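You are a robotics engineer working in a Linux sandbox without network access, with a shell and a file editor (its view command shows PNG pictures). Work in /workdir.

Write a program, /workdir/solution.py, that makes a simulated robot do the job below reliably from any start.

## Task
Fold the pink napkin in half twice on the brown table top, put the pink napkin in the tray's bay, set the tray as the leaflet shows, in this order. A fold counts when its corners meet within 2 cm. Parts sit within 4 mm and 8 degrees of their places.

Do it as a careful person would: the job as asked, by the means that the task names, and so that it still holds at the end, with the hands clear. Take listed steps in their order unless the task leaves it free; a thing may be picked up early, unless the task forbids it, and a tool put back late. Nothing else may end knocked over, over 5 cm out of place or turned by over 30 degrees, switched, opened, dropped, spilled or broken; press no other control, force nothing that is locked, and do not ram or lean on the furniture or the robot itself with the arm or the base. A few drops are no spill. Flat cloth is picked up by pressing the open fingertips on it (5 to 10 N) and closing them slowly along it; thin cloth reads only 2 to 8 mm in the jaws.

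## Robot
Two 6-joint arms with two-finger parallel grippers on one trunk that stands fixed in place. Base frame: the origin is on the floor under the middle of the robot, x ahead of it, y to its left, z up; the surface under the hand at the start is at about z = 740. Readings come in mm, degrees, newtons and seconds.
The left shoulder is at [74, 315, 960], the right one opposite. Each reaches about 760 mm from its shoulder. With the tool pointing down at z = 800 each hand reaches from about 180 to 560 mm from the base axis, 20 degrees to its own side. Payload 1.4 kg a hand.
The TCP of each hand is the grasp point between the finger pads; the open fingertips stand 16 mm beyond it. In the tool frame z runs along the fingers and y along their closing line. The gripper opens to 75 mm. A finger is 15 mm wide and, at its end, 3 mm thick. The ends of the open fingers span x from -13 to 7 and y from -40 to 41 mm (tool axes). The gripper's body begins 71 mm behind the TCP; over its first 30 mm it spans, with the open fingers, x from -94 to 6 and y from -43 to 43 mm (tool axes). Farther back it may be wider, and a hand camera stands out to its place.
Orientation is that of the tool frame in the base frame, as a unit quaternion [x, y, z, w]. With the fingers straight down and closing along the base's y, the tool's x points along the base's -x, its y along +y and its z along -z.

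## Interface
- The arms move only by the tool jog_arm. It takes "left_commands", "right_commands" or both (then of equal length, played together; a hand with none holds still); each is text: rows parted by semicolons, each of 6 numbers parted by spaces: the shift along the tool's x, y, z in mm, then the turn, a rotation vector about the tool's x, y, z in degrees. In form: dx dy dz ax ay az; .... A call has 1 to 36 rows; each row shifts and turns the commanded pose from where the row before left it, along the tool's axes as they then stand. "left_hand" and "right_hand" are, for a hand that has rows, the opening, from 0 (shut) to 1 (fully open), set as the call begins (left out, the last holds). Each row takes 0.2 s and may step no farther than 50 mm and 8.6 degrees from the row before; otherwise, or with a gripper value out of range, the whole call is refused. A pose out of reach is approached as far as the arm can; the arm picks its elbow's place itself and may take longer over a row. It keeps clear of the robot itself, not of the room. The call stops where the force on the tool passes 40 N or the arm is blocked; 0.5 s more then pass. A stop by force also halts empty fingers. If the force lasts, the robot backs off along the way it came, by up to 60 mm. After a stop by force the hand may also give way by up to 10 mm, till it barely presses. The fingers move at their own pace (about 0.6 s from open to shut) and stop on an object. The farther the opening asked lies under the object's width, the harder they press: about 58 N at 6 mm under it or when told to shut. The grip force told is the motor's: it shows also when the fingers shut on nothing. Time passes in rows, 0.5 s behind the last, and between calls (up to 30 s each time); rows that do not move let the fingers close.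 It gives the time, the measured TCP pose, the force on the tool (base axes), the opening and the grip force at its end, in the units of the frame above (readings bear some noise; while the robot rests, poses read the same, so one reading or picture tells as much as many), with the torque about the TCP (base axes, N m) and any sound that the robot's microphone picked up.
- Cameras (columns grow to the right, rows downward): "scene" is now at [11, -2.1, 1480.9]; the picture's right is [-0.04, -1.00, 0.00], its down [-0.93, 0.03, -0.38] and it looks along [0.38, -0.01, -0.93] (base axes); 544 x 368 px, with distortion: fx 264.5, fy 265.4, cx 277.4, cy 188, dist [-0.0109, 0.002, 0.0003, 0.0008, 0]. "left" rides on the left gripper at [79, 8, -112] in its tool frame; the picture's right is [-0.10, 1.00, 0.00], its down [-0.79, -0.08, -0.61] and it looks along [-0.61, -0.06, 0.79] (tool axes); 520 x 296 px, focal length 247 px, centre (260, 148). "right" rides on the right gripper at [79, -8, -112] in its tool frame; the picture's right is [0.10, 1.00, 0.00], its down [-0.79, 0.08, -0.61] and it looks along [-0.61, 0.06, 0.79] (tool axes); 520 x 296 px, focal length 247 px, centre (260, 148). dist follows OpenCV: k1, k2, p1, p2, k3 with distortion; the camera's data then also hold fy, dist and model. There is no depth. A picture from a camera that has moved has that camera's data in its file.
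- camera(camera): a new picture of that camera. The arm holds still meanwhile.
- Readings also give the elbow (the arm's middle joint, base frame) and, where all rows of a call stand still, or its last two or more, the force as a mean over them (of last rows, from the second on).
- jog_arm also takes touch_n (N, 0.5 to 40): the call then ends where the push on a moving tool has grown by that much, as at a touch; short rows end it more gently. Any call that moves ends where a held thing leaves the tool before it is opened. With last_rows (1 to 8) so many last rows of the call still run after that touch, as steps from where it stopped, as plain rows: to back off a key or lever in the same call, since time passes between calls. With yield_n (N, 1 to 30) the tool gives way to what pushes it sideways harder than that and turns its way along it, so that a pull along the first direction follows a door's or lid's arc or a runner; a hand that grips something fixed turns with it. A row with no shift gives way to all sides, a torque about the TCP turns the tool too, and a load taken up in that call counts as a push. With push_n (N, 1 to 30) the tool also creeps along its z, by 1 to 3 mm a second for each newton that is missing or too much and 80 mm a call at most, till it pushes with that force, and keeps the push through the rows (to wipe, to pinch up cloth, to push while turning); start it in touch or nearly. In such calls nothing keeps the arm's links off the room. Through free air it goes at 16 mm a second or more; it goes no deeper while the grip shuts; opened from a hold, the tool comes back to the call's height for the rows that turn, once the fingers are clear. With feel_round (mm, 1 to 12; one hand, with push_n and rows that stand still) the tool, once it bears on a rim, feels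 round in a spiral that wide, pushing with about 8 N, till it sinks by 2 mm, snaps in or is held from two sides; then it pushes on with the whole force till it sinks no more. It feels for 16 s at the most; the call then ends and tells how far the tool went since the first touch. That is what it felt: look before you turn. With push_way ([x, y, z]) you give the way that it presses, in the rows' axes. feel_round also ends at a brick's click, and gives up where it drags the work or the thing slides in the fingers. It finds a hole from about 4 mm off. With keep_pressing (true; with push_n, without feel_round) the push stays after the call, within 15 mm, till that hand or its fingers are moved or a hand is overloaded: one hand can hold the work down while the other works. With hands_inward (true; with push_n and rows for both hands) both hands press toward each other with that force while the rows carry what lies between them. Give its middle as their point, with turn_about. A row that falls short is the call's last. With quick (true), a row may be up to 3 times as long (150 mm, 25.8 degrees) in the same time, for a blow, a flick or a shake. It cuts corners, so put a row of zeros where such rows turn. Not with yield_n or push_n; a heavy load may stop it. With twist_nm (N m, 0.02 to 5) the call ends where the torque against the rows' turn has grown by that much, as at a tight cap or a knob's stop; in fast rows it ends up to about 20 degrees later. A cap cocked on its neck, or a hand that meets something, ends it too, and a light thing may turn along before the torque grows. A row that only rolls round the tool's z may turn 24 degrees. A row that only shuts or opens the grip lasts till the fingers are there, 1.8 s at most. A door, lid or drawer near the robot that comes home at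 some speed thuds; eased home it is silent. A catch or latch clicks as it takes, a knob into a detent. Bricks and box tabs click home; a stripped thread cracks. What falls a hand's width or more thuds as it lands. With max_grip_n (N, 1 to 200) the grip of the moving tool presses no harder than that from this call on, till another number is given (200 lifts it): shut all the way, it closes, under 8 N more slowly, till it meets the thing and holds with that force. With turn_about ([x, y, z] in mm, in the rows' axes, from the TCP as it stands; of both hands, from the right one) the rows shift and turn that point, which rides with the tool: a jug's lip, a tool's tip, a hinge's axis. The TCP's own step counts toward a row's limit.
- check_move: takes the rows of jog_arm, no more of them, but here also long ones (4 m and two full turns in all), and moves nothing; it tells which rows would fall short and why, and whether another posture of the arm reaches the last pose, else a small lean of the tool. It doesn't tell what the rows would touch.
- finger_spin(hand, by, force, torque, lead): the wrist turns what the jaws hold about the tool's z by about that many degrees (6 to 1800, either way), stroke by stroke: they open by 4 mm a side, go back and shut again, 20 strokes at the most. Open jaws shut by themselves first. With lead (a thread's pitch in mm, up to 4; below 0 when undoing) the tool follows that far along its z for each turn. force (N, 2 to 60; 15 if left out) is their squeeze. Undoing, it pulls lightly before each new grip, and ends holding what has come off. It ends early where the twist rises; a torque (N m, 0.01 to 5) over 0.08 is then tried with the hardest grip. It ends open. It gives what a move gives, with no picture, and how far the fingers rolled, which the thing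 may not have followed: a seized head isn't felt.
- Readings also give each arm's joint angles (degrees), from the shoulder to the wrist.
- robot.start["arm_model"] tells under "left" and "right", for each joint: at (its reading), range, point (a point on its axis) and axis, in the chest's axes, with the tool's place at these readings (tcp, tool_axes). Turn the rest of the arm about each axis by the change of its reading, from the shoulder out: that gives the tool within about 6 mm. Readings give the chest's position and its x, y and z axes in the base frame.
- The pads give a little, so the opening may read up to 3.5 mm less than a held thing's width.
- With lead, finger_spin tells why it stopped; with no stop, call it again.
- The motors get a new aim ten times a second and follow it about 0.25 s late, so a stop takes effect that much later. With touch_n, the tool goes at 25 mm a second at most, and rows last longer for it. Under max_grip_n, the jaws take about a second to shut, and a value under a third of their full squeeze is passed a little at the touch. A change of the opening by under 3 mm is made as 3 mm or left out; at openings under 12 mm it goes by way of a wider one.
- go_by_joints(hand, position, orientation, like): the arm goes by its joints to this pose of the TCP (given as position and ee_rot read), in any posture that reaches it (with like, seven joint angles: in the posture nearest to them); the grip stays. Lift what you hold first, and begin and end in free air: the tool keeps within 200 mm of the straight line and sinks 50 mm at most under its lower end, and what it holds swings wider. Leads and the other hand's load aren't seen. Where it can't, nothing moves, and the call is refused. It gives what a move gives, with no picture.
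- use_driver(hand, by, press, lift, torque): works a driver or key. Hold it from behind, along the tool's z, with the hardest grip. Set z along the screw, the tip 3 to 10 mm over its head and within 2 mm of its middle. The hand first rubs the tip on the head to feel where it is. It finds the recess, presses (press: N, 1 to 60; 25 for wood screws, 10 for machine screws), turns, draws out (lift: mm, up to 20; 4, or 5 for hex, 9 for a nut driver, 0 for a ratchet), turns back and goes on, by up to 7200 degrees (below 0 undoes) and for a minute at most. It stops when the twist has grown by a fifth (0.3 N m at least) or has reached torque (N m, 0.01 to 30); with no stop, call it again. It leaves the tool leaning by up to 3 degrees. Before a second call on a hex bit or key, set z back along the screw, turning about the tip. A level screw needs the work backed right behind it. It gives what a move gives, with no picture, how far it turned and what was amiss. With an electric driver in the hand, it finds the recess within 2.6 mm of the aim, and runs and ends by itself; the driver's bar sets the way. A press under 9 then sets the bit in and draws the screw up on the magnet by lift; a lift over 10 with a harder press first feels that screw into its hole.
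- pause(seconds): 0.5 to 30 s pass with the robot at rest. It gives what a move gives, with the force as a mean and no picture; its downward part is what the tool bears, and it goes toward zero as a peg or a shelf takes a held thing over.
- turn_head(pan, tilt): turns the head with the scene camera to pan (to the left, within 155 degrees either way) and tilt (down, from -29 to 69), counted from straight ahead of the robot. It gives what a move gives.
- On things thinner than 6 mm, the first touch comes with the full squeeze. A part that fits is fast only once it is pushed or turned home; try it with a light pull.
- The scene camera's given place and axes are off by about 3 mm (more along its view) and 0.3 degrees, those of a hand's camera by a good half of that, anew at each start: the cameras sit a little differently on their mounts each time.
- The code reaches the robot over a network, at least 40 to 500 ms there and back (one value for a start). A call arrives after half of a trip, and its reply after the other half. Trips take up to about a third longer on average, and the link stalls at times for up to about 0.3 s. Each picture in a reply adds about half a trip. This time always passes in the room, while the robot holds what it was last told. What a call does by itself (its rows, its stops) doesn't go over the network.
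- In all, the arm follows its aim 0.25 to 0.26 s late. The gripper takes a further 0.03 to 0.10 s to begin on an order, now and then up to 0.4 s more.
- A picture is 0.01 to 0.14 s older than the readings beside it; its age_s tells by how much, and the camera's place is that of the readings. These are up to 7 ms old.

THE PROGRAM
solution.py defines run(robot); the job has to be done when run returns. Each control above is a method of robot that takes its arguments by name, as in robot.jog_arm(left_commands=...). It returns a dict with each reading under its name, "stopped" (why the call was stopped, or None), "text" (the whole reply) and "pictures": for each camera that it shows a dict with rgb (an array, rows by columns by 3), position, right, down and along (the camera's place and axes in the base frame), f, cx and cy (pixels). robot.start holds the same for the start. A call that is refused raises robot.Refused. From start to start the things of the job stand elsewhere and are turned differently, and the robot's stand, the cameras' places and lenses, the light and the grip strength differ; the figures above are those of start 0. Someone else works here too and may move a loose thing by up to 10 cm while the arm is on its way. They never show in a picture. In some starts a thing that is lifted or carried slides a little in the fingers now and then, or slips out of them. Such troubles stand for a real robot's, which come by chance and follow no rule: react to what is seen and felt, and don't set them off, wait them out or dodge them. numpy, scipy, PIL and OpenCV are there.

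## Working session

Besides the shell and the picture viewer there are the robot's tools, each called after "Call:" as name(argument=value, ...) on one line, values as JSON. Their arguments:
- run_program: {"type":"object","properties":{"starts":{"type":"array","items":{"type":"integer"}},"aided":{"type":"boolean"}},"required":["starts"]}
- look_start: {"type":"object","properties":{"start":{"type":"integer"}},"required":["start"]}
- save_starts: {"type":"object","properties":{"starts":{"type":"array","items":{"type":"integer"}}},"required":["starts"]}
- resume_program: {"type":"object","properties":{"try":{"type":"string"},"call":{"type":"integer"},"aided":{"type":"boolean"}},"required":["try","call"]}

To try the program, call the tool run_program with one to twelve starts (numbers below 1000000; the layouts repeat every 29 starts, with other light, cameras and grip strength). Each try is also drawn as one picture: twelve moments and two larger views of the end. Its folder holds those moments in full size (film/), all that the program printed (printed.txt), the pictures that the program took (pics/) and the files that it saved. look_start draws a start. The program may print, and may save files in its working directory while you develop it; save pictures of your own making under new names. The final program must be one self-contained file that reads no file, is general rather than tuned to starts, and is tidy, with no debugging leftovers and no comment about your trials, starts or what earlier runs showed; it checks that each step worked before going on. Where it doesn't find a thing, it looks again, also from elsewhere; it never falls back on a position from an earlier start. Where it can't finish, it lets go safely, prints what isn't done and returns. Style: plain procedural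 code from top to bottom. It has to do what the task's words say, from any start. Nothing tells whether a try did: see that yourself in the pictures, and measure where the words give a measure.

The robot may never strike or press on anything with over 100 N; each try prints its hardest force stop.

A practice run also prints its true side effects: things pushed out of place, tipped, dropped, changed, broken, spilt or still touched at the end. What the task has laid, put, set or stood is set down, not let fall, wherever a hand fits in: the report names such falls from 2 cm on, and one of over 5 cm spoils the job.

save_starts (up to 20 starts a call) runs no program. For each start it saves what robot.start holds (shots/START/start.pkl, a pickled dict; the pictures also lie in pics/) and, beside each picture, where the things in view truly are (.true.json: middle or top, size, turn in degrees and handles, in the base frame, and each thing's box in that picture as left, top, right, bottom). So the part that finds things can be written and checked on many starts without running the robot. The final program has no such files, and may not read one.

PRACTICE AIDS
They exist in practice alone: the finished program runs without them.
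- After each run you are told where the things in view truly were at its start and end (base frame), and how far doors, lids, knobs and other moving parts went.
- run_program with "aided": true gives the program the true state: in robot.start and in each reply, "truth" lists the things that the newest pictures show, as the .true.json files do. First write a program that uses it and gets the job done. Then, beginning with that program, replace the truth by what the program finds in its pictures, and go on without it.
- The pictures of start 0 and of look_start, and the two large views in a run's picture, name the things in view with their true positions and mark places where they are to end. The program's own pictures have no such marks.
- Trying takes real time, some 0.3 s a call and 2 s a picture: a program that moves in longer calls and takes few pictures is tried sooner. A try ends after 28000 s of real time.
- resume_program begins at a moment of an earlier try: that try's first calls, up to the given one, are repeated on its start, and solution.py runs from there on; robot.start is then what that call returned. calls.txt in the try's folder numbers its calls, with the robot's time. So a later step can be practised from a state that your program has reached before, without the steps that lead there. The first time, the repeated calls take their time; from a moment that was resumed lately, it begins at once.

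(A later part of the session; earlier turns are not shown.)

```bash
cd /workdir/dev; cat src/40_napkin.py
```

```text
# ---------------------------------------------------------------- the napkin: what all steps share

NAPKIN = 324.0
PINCH_WIDTH = 50.0
FLAP = 48.0


def flat_pose(point, yaw):
    return shift([point[0], point[1], TABLE]) @ turn(Z, yaw)


def napkin_outline():
    """Points on the napkin's outline, as far as the head camera sees it."""
    view = look('scene')
    return on_plane(view, napkin_edge(view), TABLE + 2)


def find_napkin():
    for _ in range(3):
        park_both()
        outline = napkin_outline()
        if len(outline) > 60:
            return outline
    raise Mishap('the napkin is not to be seen')


def expect_napkin(outline):
    """Make sure that the napkin still lies within this outline."""
    gaps = norm(napkin_outline()[:, None] - outline, axis=-1).min(1)
    dbg('still', len(gaps), np.percentile(gaps, 75) if len(gaps) else -1)  # DEV
    if len(gaps) > 30 and np.percentile(gaps, 75) > 10:
        raise Mishap('the napkin has been moved')


def edge_at(points, axis, way, low=-999, high=999):
    """Where an outline ends along an axis, going this way, between two values of the other axis."""
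    reach = way * points[(points[:, 1 - axis] > low) & (points[:, 1 - axis] < high), axis]
    return way * np.median(reach[reach > np.percentile(reach, 97) - 14]) if len(reach) > 3 else np.nan


def sure(*measures):
    if np.isnan(measures).any():
        raise Mishap('an edge of the napkin is not to be seen')
    return measures


def napkin_frame(outline):
    """The level pose in the middle of the near edge, with the napkin's depth and width."""
    frame = flat_pose(outline.mean(0), (cv2.minAreaRect(outline[:, :2].astype(np.float32))[2] + 45) % 90 - 45)
    for _ in range(2):
        local = carried(inv(frame), outline)
        right, left = (edge_at(local, Y, way) for way in (-1, 1))
        inner = (right + left) / 2
        nears = sure(edge_at(local, X, -1, right, inner), edge_at(local, X, -1, inner, left))
        skew = np.degrees(2 * (nears[0] - nears[1]) / (left - right))
        frame = frame @ shift([np.mean(nears), inner, 0]) @ turn(Z, skew)
    return frame, edge_at(carried(inv(frame), outline), X, 1), left - right


def tip_pose(point, yaw, pitch):
    """The tool pose whose fingertips touch down at this point."""
    pose = tool_pose(point, yaw, pitch)
    lean = (UP @ pose[..., :3, :3])[..., :1]
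    return pose @ shift(np.array([1.5, 0, 0]) - FINGERTIP + np.clip(lean / 0.1, -1, 1) * [7.5, 0, 0])


def fingertips(hand):
    return place_of(tool(hand) @ shift(FINGERTIP - [1.5, 0, 0]))


def leaning(pose, toward, angle):
    """The pose with the hand leant over toward a heading, about its fingertips."""
    tip = shift(place_of(pose @ shift(FINGERTIP))) @ turn(Z, toward)
    return tip @ turn(Y, angle) @ inv(tip) @ pose


def eased(hand, path):
    """The path with the hand leant toward its shoulder wherever the joints need that."""
    tilts, back = np.arange(0, 56, 4), bearing(hand, place_of(path)) + 180
    slack = np.minimum(leeway(hand, leaning(path, back, tilts[:, None])), 8)
    need = gaussian_filter1d(maximum_filter1d(tilts[slack.argmax(0)], 7).astype(float), 1.3)
    return leaning(path, back, need)


def room_for_both(paths, width=12):
    apart = gap_between(*(body_points(hand, paths[hand][::2], width) for hand in SIDE)).min()
    return min(apart - 12, *(clearance(hand, paths[hand][::2], width, table=20, other=paths[OTHER[hand]][::2]).min()
                             for hand in SIDE))


def room_on_table(frame, low, high):
    """How far a patch keeps from the table's edge and from all that stands on the table."""
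    points = carried(frame, np.array(list(product(*np.linspace(low, high, 12).T, [8]))))
    gaps = [gap_to_edge(points), gap_to_fittings(points)]
    return np.min(gaps + [gap_to_thing(thing, points) for thing in WORLD.things])


def approach(hand, pose, width, height=25):
    reach_for(hand, raised(pose, height), 1.5, max_grip_n=200, **{hand + '_hand': width / JAWS})


def lift_off(hands, height=22):
    for hand in hands:
        ARM[hand].push = np.zeros(3)
    follow({hand: line(tool(hand), raised(tool(hand), height), count=5) for hand in hands}, free=False)
    for hand in hands:
        renew_aim(hand)


def holds_cloth(hand):
    return 1.0 < ARM[hand].width < 14


def expect_cloth(*hands):
    if not all(map(holds_cloth, hands)):
        raise Mishap('the fingers have missed the napkin')


def draw_off(width, ways):
    """Open the fingers to this width and take them off the cloth by way of these shifts."""
    jog({hand: np.zeros((3, 6)) for hand in ways}, **{hand + '_hand': width / JAWS for hand in ways})
    follow({hand: lines([ARM[hand].goal] + [shift(by) @ ARM[hand].goal for by in way], 7)
            for hand, way in ways.items()})


# ---------------------------------------------------------------- turning it over, and the first fold

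def pinch(grips, force):
    """Press the open fingertips on the cloth and close them along it."""
    follow({hand: line(tool(hand), raised(grip, 8), count=4) for hand, grip in grips.items()})
    follow({hand: line(raised(grip, 8), raised(grip, -2), count=4) for hand, grip in grips.items()}, free=False)
    for hand in grips:
        ARM[hand].push = -force * UP
    follow({hand: [raised(grip, -2)] for hand, grip in grips.items()}, free=False)
    jog({hand: np.zeros((14, 6)) for hand in grips}, push_n=force, **{hand + '_hand': 0.0 for hand in grips})
    lift_off(grips, 12)
    r4('pinched')  # DEV


def pinch_with_both(grips):
    """A hand that misses tries again with another opening, while the other one keeps its hold."""
    pinch(grips, 7)
    for width, inward in ((60, 0), (42, 5), (68, 9)):
        missed = {hand: grip @ shift([-inward, 0, 0]) for hand, grip in grips.items() if not holds_cloth(hand)}
        for hand, grip in missed.items():
            glide(hand, raised(grip, 25), 6, within=2, **{hand + '_hand': width / JAWS})
        if missed:
            pinch(missed, 9)
    expect_cloth(*grips)


def line_across(outline, row):
    """The level pose in the middle of the line this far from the near edge, and the line's length."""
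    near, _, width = napkin_frame(outline)
    local, ends = carried(inv(near), outline), []
    for side in (1, -1):
        x = edge_at(local, X, -1, *sorted(side * (width / 2 - np.array([14, 50])))) + row
        ends.append(sure(x, edge_at(local, Y, side, x - 25, x + 25), 0))
    left, right = carried(near, np.array(ends))
    return flat_pose((left + right) / 2, heading(left - right) - 90), norm(left - right)


def lay_paths(start, end, width, keys, lean, pitches):
    """Paths that lift the napkin by a line across it and lay it down again, this line leading.

    The keys are (x from the end, height, rows) on the way.
    """
    paths = {}
    for (hand, side), pitch in zip(SIDE.items(), pitches):
        grip = tip_pose([0, side * (width / 2 - 11), 1], -90 * side, pitch)
        held = leaning(shift([0, side * max(2, 160 - width / 2), 0]) @ grip, 180, lean)
        poses = [start @ raised(grip, 12)] + [end @ shift([x, 0, height]) @ held for x, height, _ in keys]
        legs = [line(*leg, count=key[2]) for *leg, key in zip(poses, poses[1:], keys)]
        paths[hand] = np.concatenate([[start @ grip], eased(hand, np.concatenate(legs))])
    return paths


def plan_lay(start, ends, width, keys_to, leans, pitches):
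    """The paths to the first of these ends that leave the hands room."""
    choices = []
    for hand, side in SIDE.items():
        grips = start @ tip_pose(np.tile([0, side * (width / 2 - 11), 1.0], (len(pitches), 1)), -90 * side, pitches)
        room = clearance(hand, grips, PINCH_WIDTH, table=20, other=parking_pose(OTHER[hand]))
        choices.append(pitches[(room > 7) & (leeway(hand, grips) > 4)])
    pairs = sorted(product(choices[0], choices[1][:2]), key=norm)
    for end, lean, pair in product(ends[:8], leans, pairs):
        paths = lay_paths(start, end, width, keys_to(end), lean, pair)
        if room_for_both(paths) > 7:
            dbg('lay', pose_step(end)[[0, 1, 5]], np.array(pair), lean, keys_to(end)[1][0])  # DEV
            return paths
    raise Crowded('the hands have no room beside the napkin')


def lift_and_lay(outline, paths, last_rows):
    """Before the last rows the hands stop, so that the napkin hangs still."""
    for hand, path in paths.items():
        approach(hand, path[0], PINCH_WIDTH)
    expect_napkin(outline)
    pinch_with_both({hand: path[0] for hand, path in paths.items()})
    follow({hand: path[1:-last_rows] for hand, path in paths.items()})
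    r4('hang')  # DEV
    follow({hand: path[-last_rows:] for hand, path in paths.items()})
    r4('laid')  # DEV


def places_to_lay(near, goal_x, low, high, rate):
    """Level poses in line with the napkin whose patch has room, the best rated first."""
    ends = [near @ shift([goal_x - near[0, 3] + x, y, 0]) @ turn(Z, yaw)
            for x, y, yaw in product(range(-40, 81, 20), range(-8, 25, 8), (0, -heading(near[:3, 0])))]
    rooms = np.array([room_on_table(end, low, high) for end in ends])
    rated = [(rate(end) + min(room, 15), end) for end, room in zip(ends, rooms) if room > -2]
    return [end for _, end in sorted(rated, key=lambda entry: -entry[0])]


def flip(pitches):
    """Lift the napkin near its near edge and lay it down away from the robot. A flap stays on top."""
    outline = find_napkin()
    start, width = line_across(outline, FLAP)
    hang = NAPKIN - FLAP - PINCH_WIDTH / 2
    goal_x = max(WORLD.table[0] - TABLE_HALF[0] + 22 + hang, 550)
    dbg('line', pose_step(start)[[0, 1, 5]], width)  # DEV

    def keys_to(end):
        return ((start[0, 3] - end[0, 3] + 80, hang + 45, 20), (-hang - 50, hang + 45, 10),
                (-hang - 35, hang + 10, 6), (-40, 14, 27), (0, 7, 6))

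    ends = places_to_lay(start, goal_x, (-hang - 5, -width / 2), (22, width / 2),
                         lambda end: -0.2 * abs(end[0, 3] - goal_x))
    lift_and_lay(outline, plan_lay(start, ends, width, keys_to, (0, 15, 30), pitches), 33)
    draw_off(16, {hand: ([12, 0, 3], [12, 0, 48]) for hand in SIDE})


def lies_smooth():
    """Whether both sides of the flipped napkin have their full length, so that no pleat hides in them."""
    outline = find_napkin()
    near, _, width = napkin_frame(outline)
    local, bands = carried(inv(near), outline), [sorted(side * (width / 2 - np.array([14, 50]))) for side in (1, -1)]
    depths = np.array([edge_at(local, X, 1, *band) - edge_at(local, X, -1, *band) for band in bands])
    dbg('smooth', depths, heading(near[:3, 0]))  # DEV
    return (abs(depths - (NAPKIN - FLAP - 1)) < 11).all() and abs(heading(near[:3, 0])) < 5.5


def turn_napkin_over(pitches):
    """Its corners nest best when the folds are made from its other side."""
    while WORLD.turns % 2 == 0 or (WORLD.turns < 5 and not lies_smooth()):
        flip(pitches)
        WORLD.turns += 1


def first_fold(pitches):
    outline = find_napkin()
    start, width = line_across(outline, NAPKIN / 2)
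    dbg('line', pose_step(start)[[0, 1, 5]], width, 'depth', napkin_frame(outline)[1])  # DEV

    def keys_to(end):
        trail = np.clip(WORLD.leaflet[0, 3] - end[0, 3] - 5, 165, 220)
        return ((start[0, 3] - end[0, 3], 185, 12), (trail, 176, 10), (0.88 * trail, 160, 5),
                (0.72 * trail, 147, 5), (0.42 * trail, 80, 9), (0, 7, 15))

    def rate(end):
        return min(hold_room(end @ shift([-10, -width / 2, 0])), 14) - 0.1 * abs(end[0, 3] - 385)

    ends = places_to_lay(start, 380, (-14, -width / 2), (NAPKIN / 2, width / 2), rate)
    lift_and_lay(outline, plan_lay(start, ends, width, keys_to, (30, 15), pitches), 34)
    draw_off(16, {hand: ([-30, 0, 3], [-30, 0, 48]) for hand in SIDE})


# ---------------------------------------------------------------- the second fold

# Where the left hand takes the strip, from the right end of its crease, and where the right hand
# takes it, from the corners at that end: (across, along).
CREASE_HOLD, CORNER_HOLD = np.array([16.0, 36, 0]), np.array([-28.0, 22, 0])
RUN_UP = 40.0
LAST_ROWS = 8


def scoop_pose(point, yaw, lean, width, swing=0):
    """The hand on its side, with its lower fingertip at this point."""
    pose = tool_pose(point, yaw, lean, 90) @ turn(Y, swing) @ shift([1.5, width / 2, -16])
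    return raised(pose, point[2] - carried(pose, finger_points(width, -1))[:, 2].min())


def hold_poses(strip, corner=(155, 0, 0)):
    """Where the left hand scoops the crease, and where the right one goes under the end and stops."""
    return (strip @ scoop_pose(CREASE_HOLD, -20, 40, 30),
            strip @ scoop_pose([55, CORNER_HOLD[1] + 6, 0], 102, 40, 50, -15),
            strip @ scoop_pose(corner + CORNER_HOLD, 102, 40, 50, -15))


def hold_room(strip):
    crease, entry, corner = hold_poses(strip)
    left = np.array([shift(-RUN_UP * strip[:3, 0]) @ crease, crease])
    right = np.array([shift(-30 * strip[:3, 1] + 8 * UP) @ entry, corner])
    return min(clearance(hand, poses, 40, table=20, other=parking_pose(OTHER[hand])).min()
               for hand, poses in zip(SIDE, (left, right)))


def feel_table(hand, pose):
    """Touch down at a pose on the table. Gives how much higher the table seems there."""
    follow({hand: line(tool(hand), raised(pose, -10), count=8)}, free=False)
    return carried(tool(hand), finger_points(ARM[hand].width, -1))[:, 2].min() - TABLE


def slide_to(hand, goal):
    """Slide a fingertip along just over the table, making up step by step for what the joints lag."""
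    lead = np.zeros(3)
    for pose in [*line(raised(tool(hand), goal[2, 3] - tool(hand)[2, 3]), goal, 6.5), goal]:
        follow({hand: [shift(lead) @ pose]}, free=False, onward=True)
        lead = np.clip(lead + 0.6 * place_of(pose - tool(hand)), -7, 7)
        dbg('  slide', I(place_of(pose - tool(hand))))  # DEV


def clamp(hand, pose, width):
    """Bring the upper finger down on what lies on the lower one."""
    follow({hand: line(pose, pose @ shift([0, 6 - width / 2, 0]), count=3)}, free=False, **{hand + '_hand': 12 / JAWS})
    open_to(hand, 0, 4)
    expect_cloth(hand)


def corner_of(points, near, ways):
    """The outermost corner of an outline near a point, looking these ways along x and y."""
    close = points[norm(points[:, :2] - near[:2], axis=1) < 45]
    if len(close) < 8:
        return None
    reach = close[:, :2] @ ways
    return (close[reach > reach.max() - 3].mean(0) + [*ways, 0]) * [1, 1, 0]


def take_strip_end(outline, strip, corner):
    """The left hand lifts the crease, so that the right one gets under both layers of the end."""
    across, along = strip[:3, 0], strip[:3, 1]
    crease, entry, corner = hold_poses(strip, corner)
    approach('left', shift(-RUN_UP * across) @ crease, 30, 18)
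    expect_napkin(outline)
    crease = raised(crease, feel_table('left', shift(-RUN_UP * across) @ crease) + 1.5)
    slide_to('left', crease)
    clamp('left', raised(crease, 1.5), 30)
    r4('crease')  # DEV
    held = tool('left')
    glide('left', shift(42 * UP + 12 * along + 10 * across) @ leaning(held, heading(along), 30), 8)
    start = shift(-32 * along + 8 * UP) @ entry
    approach('right', start, 50)
    follow({'right': lines([tool('right'), start, raised(entry, 3)], 7)})
    height = feel_table('right', entry) + 2
    glide('right', raised(entry, height), 6)
    follow({'right': line(tool('right'), raised(corner, height), count=16),
            'left': line(tool('left'), raised(held, 4), count=16)})
    clamp('right', raised(corner, height), 50)
    r4('corner')  # DEV


def carry_path(hand, strip, goal):
    """An arc over the strip's middle. The left hand rolls, as when turning a page, as far as its wrist allows."""
    start, angles, yaw = fingertips(hand), np.linspace(0, np.pi, 37)[1:], heading(strip[:3, 0])
    shares = 0.35 * (1 - np.cos(angles)) + 0.3 * angles / np.pi
    points = start + np.outer(shares, goal - start) + np.outer((0.35 * norm(goal - start) - 20) * np.sin(angles), UP)
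    if hand == 'left':
        rolls = np.arange(-75, -44, 5)
        slack = leeway(hand, tool_pose(np.tile(goal + 25 * UP, (len(rolls), 1)), yaw - 20, 42, rolls))
        roll, turned = rolls[np.minimum(slack, 9).argmax()], np.clip((angles / np.pi - 0.05) / 0.73, 0, 1)
        poses = tool_pose(points, yaw - 20, 40 + 15 * np.sin(angles), 90 + (roll - 90) * turned)
    else:
        poses = tool_pose(points, yaw + 102, 40 - 25 * shares, 90) @ turn(Y, -15)
    return eased(hand, poses @ shift([1.5, 0, 0] - FINGERTIP))


def second_fold():
    outline = find_napkin()
    near = napkin_frame(outline)[0]
    local = carried(inv(near), outline)
    right, left = sure(*(edge_at(local, Y, way, 40, 140) for way in (-1, 1)))
    crease, far = sure(*(edge_at(local, X, way, right + 12, right + 50) for way in (-1, 1)))
    strip = near @ shift([crease - 4, right, 0])
    across, along = strip[:3, 0], strip[:3, 1]
    corner = np.array(sure(far - crease + 4, edge_at(local, Y, -1, far - 40, far - 8) - right, 0))
    dbg('strip', pose_step(strip)[[0, 1, 5]], 'corner', corner[:2], corner_of(carried(inv(strip), outline), corner, (1, -1)), left - right, 'c', carried(inv(strip), C())[:, :2].ravel().astype(int))  # DEV
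    take_strip_end(outline, strip, corner)
    holds = {hand: carried(inv(strip), fingertips(hand)[None])[0] - corner for hand in SIDE}

    # Pull the strip taut and toward the right arm.
    pull = np.clip(strip[1, 3] + NAPKIN - 110, 22, 110)
    follow({hand: lines([tool(hand), raised(tool(hand), 25), shift(35 * UP - (pull + more) * along) @ tool(hand)], 7)
            for hand, more in zip(SIDE, (0, 10))})
    expect_cloth(*SIDE)

    # Stop before the last stretch, to see the corners that are to be met.
    pulled = (corner + holds['right'] - carried(inv(strip), fingertips('right')[None])[0])[Y]
    guess = np.array([corner[0] - 7, left - right - pulled - 8, 0])
    goals = carried(strip, guess + [[holds['left'][0], -51, 24], [holds['right'][0] + 2, -holds['right'][1], 12]])
    paths = {hand: carry_path(hand, strip, goal) for hand, goal in zip(SIDE, goals)}
    follow({hand: path[:-LAST_ROWS] for hand, path in paths.items()})
    view = look('right')
    target = corner_of(carried(inv(strip), on_plane(view, napkin_edge(view), TABLE + 2)), guess, (1, 1))
    dbg('end', target, 'guess', guess[:2], 'c', carried(inv(strip), C())[:, :2].ravel().astype(int), 'holds', holds['left'][:2], holds['right'][:2])  # DEV
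    change = strip[:3, :3] @ (0 * UP if target is None or norm(target - guess) > 15 else target - guess)
    changes = shift(np.outer(np.minimum(np.arange(1, LAST_ROWS + 1) / 5, 1), change))
    follow({hand: changes @ path[-LAST_ROWS:] for hand, path in paths.items()})
    expect_cloth(*SIDE)
    r4('landed')  # DEV
    dbg('tips', I(fingertips('right') - C()[0]), I(fingertips('left') - C()[0]), 'miss', *[I(fingertips(h) - g - change) for h, g in zip(SIDE, goals)])  # DEV
    draw_off(14, {'left': (-32 * across + 8 * UP, -36 * across + 50 * UP)})
    r4('alone')  # DEV
    draw_off(24, {'right': (11 * UP, 50 * UP)})
    look('right')  # DEV


# ---------------------------------------------------------------- into the bay

BAY_X = -35.0
BITE = (20, 56)


def drag_path(grip, goal):
    """Low over the tray's wall, so that the napkin trails flat behind its crease."""
    way = unit(place_of(goal - grip) * [1, 1, 0])
    keys = [grip, shift(36 * UP + 30 * way) @ grip, shift((36 - TRAY_FLOOR) * UP - 50 * way) @ goal, goal]
    return eased('right', lines(keys, 9))


def put_napkin_in_bay():
    """Pinch it across its crease, with one fingertip on the table, and draw it into the bay."""
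    outline = find_napkin()
    find_tray_again(look('scene'))
    frame = flat_pose(outline.mean(0), heading(WORLD.tray[:3, 0]))
    local = carried(inv(frame), outline)
    near, far = (edge_at(local, X, way) for way in (-1, 1))
    crease = frame @ shift(sure((near + far) / 2, edge_at(local, Y, -1, near + 50, far - 50), 0))
    dbg('quarter', place_of(crease), far - near, edge_at(local, Y, 1) - edge_at(local, Y, -1))  # DEV
    grip = crease @ tip_pose([0, BITE[0], 3], 0, 0)
    goal = WORLD.tray @ shift([BAY_X, -77, TRAY_FLOOR + 6]) @ inv(crease) @ grip
    grip = raised(grip, ground_at(place_of(crease)[None])[0])
    approach('right', grip, BITE[1], 35)
    expect_napkin(outline)
    pinch({'right': grip}, 7)
    expect_cloth('right')
    follow({'right': drag_path(tool('right'), goal)})
    r4('there')  # DEV
    draw_off(BITE[1], {'right': (12 * UP, 60 * UP)})
    WORLD.bay_top = 36.0
    local = carried(inv(WORLD.tray), find_napkin())
    dbg('bay', *[edge_at(local, axis, way) for axis in (X, Y) for way in (-1, 1)])  # DEV
    if np.percentile(local[:, Y], 90) > TRAY_HALF[Y]:
        raise Mishap('the napkin has not come into the bay')
```

```bash
cd /workdir/dev; cat src/60_main.py src/38_survey.py src/36_things.py
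```

```text
# ---------------------------------------------------------------- the job

def put_aside(hand):
    """Set the load down on the table, at a spot where the hand has room, or else where it is."""
    load = ARM[hand].load
    if foot(hand)[2] < TABLE + 110 and ground_at(foot(hand)[None])[0]:
        glide(hand, raised(tool(hand), TABLE + 115 - 55 * (load.kind != 'rose') - foot(hand)[2]), 6, free=False)
    spots = np.vstack([free_spots(load.thing, relay_point())[:4], free_spots(load.thing, foot(hand), 200)[:4]])
    for goals in [shift(spots)] * (load.kind != 'rose') + [lying_poses(load.thing, spots)]:
        tools, rating, _ = best_poses(hand, load.thing, goals, inv(load.pose), load.width + 8, [12, 25])
        for pose in tools[rating > 0][np.argsort(-rating[rating > 0])[:9:4]]:
            if travel(hand, raised(pose, 16)):
                return set_down(hand, pose @ load.pose)
    lower(hand, tool(hand), tool(hand)[2, 3] - TABLE)
    release(hand, load_pose(hand))


def free_hands():
    """After a mishap: set down what is still held, and take both hands up."""
    take_readings(WORLD.robot.pause(seconds=1))
    for arm in ARM.values():
        arm.push = np.zeros(3)
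        if arm.load and not holds_load(arm):
            arm.load = None
    empty = [hand for hand in SIDE if ARM[hand].load is None]
    hanging = {hand: line(tool(hand), raised(tool(hand), TABLE + 40 - fingertips(hand)[2]), 9) for hand in empty
               if holds_cloth(hand) and ARM[hand].squeeze > 5 and fingertips(hand)[2] > TABLE + 50}
    if hanging:
        follow(hanging, free=False)
    for hand in empty:
        if tool(hand)[2, 3] < TABLE + 220:
            let_go(hand, 16)
    for hand in set(SIDE) - set(empty):
        travel(OTHER[hand], parking_pose(OTHER[hand]))
        put_aside(hand)
    park_both()


def persist(action, attempts=8):
    """Do a step, and try it again after a mishap."""
    for attempt in range(attempts):
        try:
            if attempt:
                free_hands()
                survey(anew=attempt % 2 == 0)
            return action()
        except Mishap as mishap:
            print('A mishap: %s.' % mishap)
            dbg('MISHAP', mishap)  # DEV
            last = mishap
    raise last


def with_room(cloth_step):
    """A step on the napkin. Where the hands lack room, more is cleared away; at last they lean far inward."""
    def action():
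        pitches = np.array([0, 10, 20, 30, -6, -14, -25, -35])
        for margin, count in ((30, 6), (55, 6), (85, 6), (85, 8)):
            try:
                clear_around_napkin(margin)
                return cloth_step(pitches[:count])
            except Crowded as crowded:
                dbg('CROWDED', margin)  # DEV
                last = crowded
        raise last
    return action


def halve(axis, fold):
    """Fold the napkin, unless it is folded along this axis already, and make sure that it is."""
    def is_folded():
        return napkin_frame(find_napkin())[1 + axis] < 0.65 * NAPKIN

    if not is_folded():
        fold()
        if not is_folded():
            raise Mishap('the napkin has not stayed folded')


def get_ready():
    """Find everything on the table, and the errors of both arms."""
    start_arms(WORLD.robot.start)
    rise_from_start()
    for pan, tilt in ((0, 60), (-10, 64), (8, 56), (0, 67)):
        take_readings(WORLD.robot.turn_head(pan=pan, tilt=tilt))
        scene = look('scene')
        if find_fittings(scene):
            break
    else:
        raise Mishap('the tray is not to be seen')
    find_things([scene], [])
    for hand in SIDE:
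        if not any(calibrate(hand, find_napkin()) for _ in range(3)):
            raise Mishap('the %s camera does not agree with the head camera' % hand)
        if hand == 'left':
            survey(anew=True)


def run(robot):
    WORLD.robot = robot
    jobs = [('turn the napkin over', with_room(turn_napkin_over)),
            ('fold it', lambda: halve(X, with_room(first_fold))),
            ('fold it again', lambda: halve(Y, second_fold)),
            ('put it in the bay', put_napkin_in_bay)]
    jobs += [('set the ' + step.kind, lambda step=step: set_part(step)) for step in STEPS]
    done = 0
    try:
        get_ready()
        checkpoint(0)  # DEV
        for _, action in jobs:
            persist(action)
            done += 1
            checkpoint(done)  # DEV
    except Mishap as mishap:
        print('Stopped, because %s. Not done: %s.' % (mishap, ', '.join(name for name, _ in jobs[done:])))
    for _ in range(3):
        try:
            return free_hands()
        except Mishap as mishap:
            print('A mishap while letting go: %s.' % mishap)


# ---------------------------------------------------------------- finding the things

# Coloured bands of the things: the tints against the table's, and from what height to what height.
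BANDS = {'bottle': [((-0.44, -0.04, -0.38), 50, 122), ((0.11, -0.3, 0.0), 138, 182)],
         'sleeve': [((0.33, -0.04, -0.3), 30, 44)],
         'vase': [((-0.29, 0.22, 0.15), 12, 78)],
         'block': [((0.04, -0.18, 0.25), 25, 43)],
         'flute': [((-0.21, 0.16, -0.55), 118, 118)],
         'rose': [((0.55, 0.2, -0.15), 106, 110), ((-0.3, -0.03, -0.15), 4, 90)]}
LYING_BANDS = {**BANDS, 'sleeve': [((0.25, -0.04, 0.0), 8, 40)],
               'flute': [((-0.15, 0.09, 0.47), 12, 106)]}
KINDS = ('bottle', 'sleeve', 'vase', 'block', 'flute', 'flute', 'rose')


def table_cells(size):
    return cells(WORLD.table[:2] - TABLE_HALF + 12, WORLD.table[:2] + TABLE_HALF - 12, size).reshape(-1, 3)


def likeness(view, colour):
    """How much each pixel has this colour, from 0 for the table's own colour to 1."""
    if not hasattr(view, 'tints'):
        spots = table_cells(12)
        pixels = project(view, spots[gap_to_fittings(spots + 5 * UP) > 10])[None]
        bare = sample(view.hidden | napkin_mask(view), pixels, 1.0)[0] == 0
        view.tints = tints(view)
        if bare.sum() > 12:
            WORLD.wood[view.camera] = np.median(sample(view.tints, pixels)[0][bare], 0)
        view.tints -= WORLD.wood.get(view.camera, WORLD.wood['scene'])
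    weights = np.array([1, 1, 0.3])
    return np.clip(1.2 - 1.3 * norm((view.tints - colour) * weights, axis=-1) / norm(colour * weights), 0, 1)


def colour_scores(views, kind, poses):
    """How well the pictures show a thing's colours at each pose, and other colours beside it."""
    axes, total = poses[:, None, :3, 2], 0
    bands = (BANDS if poses[0, 2, 2] > 0.8 else LYING_BANDS)[kind]
    for colour, low, high in bands:
        z = np.linspace(low, high, int((high - low) / 16) + 1 + (high > low))[:, None]
        middles, radius, found, seen = place_of(poses)[:, None] + z * axes, radius_at(kind, z), 0, 0
        for view in views:
            side = unit(np.cross(axes, place_of(view.pose) - middles))
            ways = np.array([0 * side, side, -side, np.cross(side, axes), np.cross(axes, side)])
            inside = project(view, middles + 0.55 * radius * ways)
            beside = project(view, middles + (radius + 7) * ways[1:3])
            image = likeness(view, colour) * ~view.hidden
            weight = 1 - sample(view.hidden, inside, 1.0).mean(0)
            found += (sample(image, inside).mean(0) - 0.8 * weight * sample(image, beside).mean(0)).mean(1)
            seen += weight.mean(1)
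        total += found / (seen + 0.3)
    return total / len(bands)


def lying_pose(kind, point, yaw, along=0.5):
    """A thing on its side with its top toward a heading and this share of its length over a point."""
    slope = {'rose': 7.0, 'flute': 3.0}.get(kind, 0.0)
    rest = 9.5 if kind == 'rose' else max(radius for _, radius in PROFILE[kind])
    middle = point + (0.5 - along) * height_of(kind) * level(yaw) + rest * UP
    return shift(middle) @ turn(Z, yaw) @ turn(Y, 90 - slope) @ shift([0, 0, -height_of(kind) / 2])


def lying_candidates(views, kind, spots):
    """Poses on the side that have the first coloured band where that colour shows most."""
    colour, low, high = LYING_BANDS[kind][0]
    along = (low + high) / 2 / height_of(kind)
    lifted = spots + radius_at(kind, (low + high) / 2) * UP
    shown = sum(sample(likeness(view, colour) * ~view.hidden, project(view, lifted)) for view in views)
    spots = spots[np.argsort(-shown)[:250]]
    return np.concatenate([lying_pose(kind, spots, yaw, along) for yaw in np.arange(0.0, 360, 6)])


def surface_points(thing):
    heights = np.linspace(0, height_of(thing.kind), int(height_of(thing.kind) / 12) + 2)[:, None, None]
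    return carried(thing.pose, radius_at(thing.kind, heights) * level(np.arange(0, 360, 30)) + heights * UP)


def hide(view, things):
    """The view with these things masked."""
    slices = [rings[k:k + 2].reshape(-1, 3) for rings in map(surface_points, things) for k in range(len(rings) - 1)]
    return Record(**{**vars(view), 'hidden': view.hidden | covered(view, slices, 1)})


def middle_of(thing):
    return place_of(thing.pose @ shift([0, 0, height_of(thing.kind) / 2]))


def upright(thing):
    return thing.pose[2, 2] > 0.8


def loose_things():
    return [thing for thing in WORLD.things if thing.seat is None]


def forget(thing):
    WORLD.things = [other for other in WORLD.things if other is not thing]


def refit(views, thing, off=7):
    """Fit a thing that rests on the table or, less evenly, on the tray. Gives how well its outline agrees."""
    rough = ground_at(surface_points(thing)).any()
    spread = [off, off, 2 + 4 * rough, 0.5 + 4 * rough, 0.5 + 4 * rough, 0.5 if upright(thing) else 5]
    pose, agree = fit_thing(views, thing, thing.pose, spread, shift(middle_of(thing)))
    if agree > 0.3:
        thing.pose = pose
    return agree


def search(views, kind, spots):
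    """The thing that the pictures show best. One that has been upset may lie on its side."""
    choices = [] if kind == 'rose' else [shift(spots)]
    if kind == 'rose' or (WORLD.surveyed and kind != 'block'):
        choices.append(lying_candidates(views, kind, spots))
    found = []
    for poses in choices:
        scores = colour_scores(views, kind, poses)
        thing = Record(kind=kind, pose=poses[scores.argmax()], score=scores.max(), seat=None, agree=0, shown=0)
        found.append(thing)
        if kind in ('flute', 'sleeve') and not upright(thing):
            reversed_pose = nudged(thing.pose, shift(middle_of(thing)), np.array([0, 0, 0, 0, 0, 180.0]))
            found.append(Record(**{**vars(thing), 'pose': reversed_pose}))
    for thing in found * (kind != 'block'):
        thing.agree = np.nan_to_num(refit(views, thing))
    return max(found, key=lambda thing: thing.score + thing.agree)


def find_things(views, known):
    """Add what is missing to the things known, the clearest first. Gives whether all were seen."""
    WORLD.things, kinds, views = list(known), list(KINDS), [hide(view, known) for view in views]
    for thing in known:
        kinds.remove(thing.kind)
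    for kind in kinds:
        spots = table_cells(4)
        if WORLD.surveyed and kind != 'block':
            spots += ground_at(spots)[:, None] * UP
        above = spots + (20 if WORLD.surveyed else 10) * UP
        gaps = [gap_to_fittings(above)] + [gap_to_thing(thing, above) for thing in WORLD.things]
        thing = search(views, kind, spots[np.min(gaps, 0) > (-4 if kind == 'rose' else 4)])
        if thing.score > (0.4 if upright(thing) else 0.2):
            WORLD.things.append(thing)
            views = [hide(view, [thing]) for view in views]
    return len(WORLD.things) == len(KINDS)


def showing(view, thing):
    """How well a picture shows a thing at or just beside its place."""
    beside = cells((-8, -8), (8, 8), 4).reshape(-1, 3) - TABLE * UP
    return colour_scores([view], thing.kind, shift(beside) @ thing.pose).max()


def find_tray_again(scene):
    tray, agree = fit_tray(scene, WORLD.tray, hide(scene, WORLD.things).hidden)
    if agree > 70:
        WORLD.tray = levelled(tray)
    else:
        find_fittings(scene)
    for thing in WORLD.things:
        if thing.seat is not None:
            thing.pose = WORLD.tray @ thing.seat


def tours(known):
    """Lists of (target, yaw, pitch) for closer looks: at what has been found anew, then all over."""
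    if known and len(WORLD.things) == len(KINDS):
        yield [(middle_of(thing), yaw, pitch) for thing in WORLD.things[len(known):]
               for yaw, pitch in ((0, -10), (50, 25), (-50, 25))]
    for stops in (((-250, 355, 0, -10), (0, 335, 0, 0), (-170, 5, 0, 0)),
                  ((-130, 315, 50, 20), (-130, 235, -50, 20)),
                  ((-100, -250, 0, 10), (-100, -350, 45, 25))):
        yield [(WORLD.table + [x, y, 30], yaw, pitch) for x, y, yaw, pitch in stops]


def survey(anew=False):
    """Look whether all stands where it was, and find what does not from several sides."""
    park_both()
    scene = look('scene')
    find_tray_again(scene)
    doubted = [kind for kind in KINDS if anew and (kind != 'block' or not WORLD.surveyed)]
    known = [thing for thing in WORLD.things if thing.seat is not None
             or (thing.kind not in doubted and showing(scene, thing) > 0.5 * thing.shown - 0.05)]
    if len(known) < len(KINDS):
        dbg('survey lost', *['%s %.2f/%.2f' % (t.kind[:2], showing(scene, t), t.shown) for t in WORLD.things if known and not any(t is k for k in known)])  # DEV
        views = [scene]
        find_things(views, known)
        for tour in tours(known):
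            for target, yaw, pitch in tour:
                hand = 'left' if target[1] > WORLD.table[1] - 150 else 'right'
                views += filter(None, [peek(hand, target, yaw, pitch, distance=400, slant=24)])
            park_both()
            if find_things(views, known):
                break
        tell_things()  # DEV
    WORLD.surveyed = True
    for thing in WORLD.things:
        thing.shown = showing(scene, thing)


# ---------------------------------------------------------------- the round things' outlines

# Circles that show on a thing, besides its foot, as (height, radius). The first is its mouth.
RINGS = {'flute': [(118, 19.3)], 'sleeve': [(44, 27.5)], 'vase': [(84, 6.3)],
         'bottle': [(184, 13.4), (130, 15.6)], 'rose': [(108, 16.5)], 'block': []}


def in_sight(view, points, but=None, also=()):
    """Whether nothing that stands on the table hides these points."""
    rays = points[:, None] + np.geomspace(3, 330, 26)[:, None] * unit(place_of(view.pose) - points)[:, None]
    gaps = [gap_to_thing(thing, rays) - 1 for thing in [*WORLD.things, *also] if thing is not but]
    behind = norm(rays - points[:, None], axis=-1) > norm(place_of(view.pose) - points, axis=-1)[:, None]
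    return ((np.min(gaps + [gap_to_fittings(rays) + 1], 0) > 0) | behind).all(1)


def outline(view, kind, pose):
    """Points of a thing's contour in its own frame, the ways along it and out of it, and its mouth."""
    eye = place_of(inv(pose) @ view.pose)
    z = np.arange(3, height_of(kind) - 1, 2.5)[:, None]
    radius, slope = radius_at(kind, z), (radius_at(kind, z + 2) - radius_at(kind, z - 2)) / 4
    cosine = (radius - slope * (z - eye[2]))[:, 0] / norm(eye[:2])
    parts = []
    for side in (1, -1):
        out = level(heading(eye) + side * np.degrees(np.arccos(np.clip(cosine, -1, 1))))
        parts.append(np.c_[radius * out + z * UP, slope * out + UP, out, 0 * z][abs(cosine) < 0.95])
    for index, (height, radius) in enumerate(RINGS[kind] + PROFILE[kind][:1]):
        out = level(np.linspace(0, 360, int(2.5 * radius + 12), endpoint=False))
        mouth = index == 0 and kind in ('flute', 'sleeve', 'vase')
        parts.append(np.c_[radius * out + height * UP, np.cross(UP, out), out, np.full(len(out), mouth)])
    parts = np.vstack(parts)
    rays = parts[:, None, :3] + np.geomspace(2, 150, 16)[:, None] * unit(eye - parts[:, :3])[:, None]
    parts = parts[(gap_to_thing(Record(kind=kind, pose=np.eye(4)), rays) > -0.3).all(1)]
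    return parts[:, :3], parts[:, 3:6], parts[:, 6:9], parts[:, 9] > 0


def colour_planes(view, blur):
    """The picture as planes in which a change of hue counts more than one of brightness."""
    logs = 100 * np.log(cv2.GaussianBlur(view.rgb, (0, 0), blur) + 15)
    return logs - 0.6 * logs.mean(-1, keepdims=True)


def edge_field(view, blur):
    """For each pixel, the doubled direction across its edge, as long as the edge is clear."""
    down, right = np.gradient(colour_planes(view, blur) * blur ** 0.8, axis=(0, 1))
    xx, yy, xy = ((a * b).sum(-1) for a, b in ((right, right), (down, down), (right, down)))
    return np.dstack([xx - yy, 2 * xy]) / (xx + yy + 9)[..., None] * ~view.hidden[..., None]


def seen_outline(view, thing, pose):
    points, along, out, mouth = outline(view, thing.kind, pose)
    spots = carried(pose, points)
    seen = in_sight(view, spots, thing)
    normals = picture_normals(view, spots, out @ pose[:3, :3].T, along @ pose[:3, :3].T)
    return points[seen], normals[seen], mouth[seen]


def edge_scores(view, thing, pose, candidates, blur):
    """How well the picture's edges follow the outline at each of some poses that lie near one pose."""
    points, normals, mouth = seen_outline(view, thing, pose)
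    if len(points) < 10:
        return np.zeros(len(candidates))
    doubled = np.c_[normals[:, 0] ** 2 - normals[:, 1] ** 2, 2 * normals.prod(1)]
    pixels = project(view, carried(candidates, points))
    scores = (sample(edge_field(view, blur), pixels) * doubled).sum(-1)
    if thing.kind != 'flute':
        own = np.max([likeness(view, colour) for colour, _, _ in BANDS[thing.kind]], 0) * ~view.hidden
        scores += (sample(own, pixels - 2 * normals) - sample(own, pixels + 2 * normals)) * ~mouth
    return scores @ (1.0 + mouth) / (len(points) + mouth.sum())


def nudged(pose, pivot, steps):
    """A pose turned and shifted in the frame of a pivot."""
    return pivot @ step_pose(steps) @ inv(pivot) @ pose


def fit_thing(views, thing, pose, spread, pivot):
    """The pose near this one at which a thing's outline lies on the edges of all pictures.

    spread tells how far it may be off along and about the pivot's axes. Also gives the share of
    the outline in sight that does lie on edges, which is nan where too little is in sight.
    """
    spread, change, rng = np.asarray(spread, float), np.zeros(6), np.random.default_rng(0)
    scales = [view.focal[0] / norm(place_of(pivot - view.pose)) for view in views]
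    for share in (1, 0.4, 0.15):
        steps = change + share * spread * rng.normal(0, 1, (1500, 6)) * (np.arange(1500) > 0)[:, None]
        score = np.mean([edge_scores(view, thing, nudged(pose, pivot, change), nudged(pose, pivot, steps),
                                     np.clip(0.22 * share * spread[:3].max() * scale, 0.8, 3.5))
                         for view, scale in zip(views, scales)], 0)
        change = steps[(score - 0.006 * ((steps / spread) ** 2).sum(1)).argmax()]
    for reach in (2.0, 1.2, 0.8):
        now, marks = nudged(pose, pivot, change), []
        for view, scale in zip(views, scales):
            points, normals, mouth = seen_outline(view, thing, now)
            if len(points):
                pixels, image = project(view, carried(now, points)), colour_planes(view, 0.7)
                found, steep = find_edges(view, image, pixels, normals, max(reach * scale, 1.5), rising=mouth)
                free = sample(view.hidden, pixels[None], 1.0)[0] == 0
                marks.append((view, points[free], normals[free], found[free], np.minimum(steep / 6, 1)[free]))

        def misses(step):
            return np.concatenate([[]] + [
                ((project(view, carried(nudged(pose, pivot, step), points)) - found) * normals).sum(1) * weight
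                for view, points, normals, found, weight in marks])

        change = least_squares(lambda step: soften(np.r_[misses(step), 1.5 * step / spread], 0.6, 6), change).x
    weights = np.concatenate([[]] + [mark[-1] for mark in marks])
    agree = ((abs(misses(change)) < 0.9 * weights) & (weights > 0.35)).sum()
    return nudged(pose, pivot, change), agree / len(weights) if len(weights) > 25 else np.nan
```

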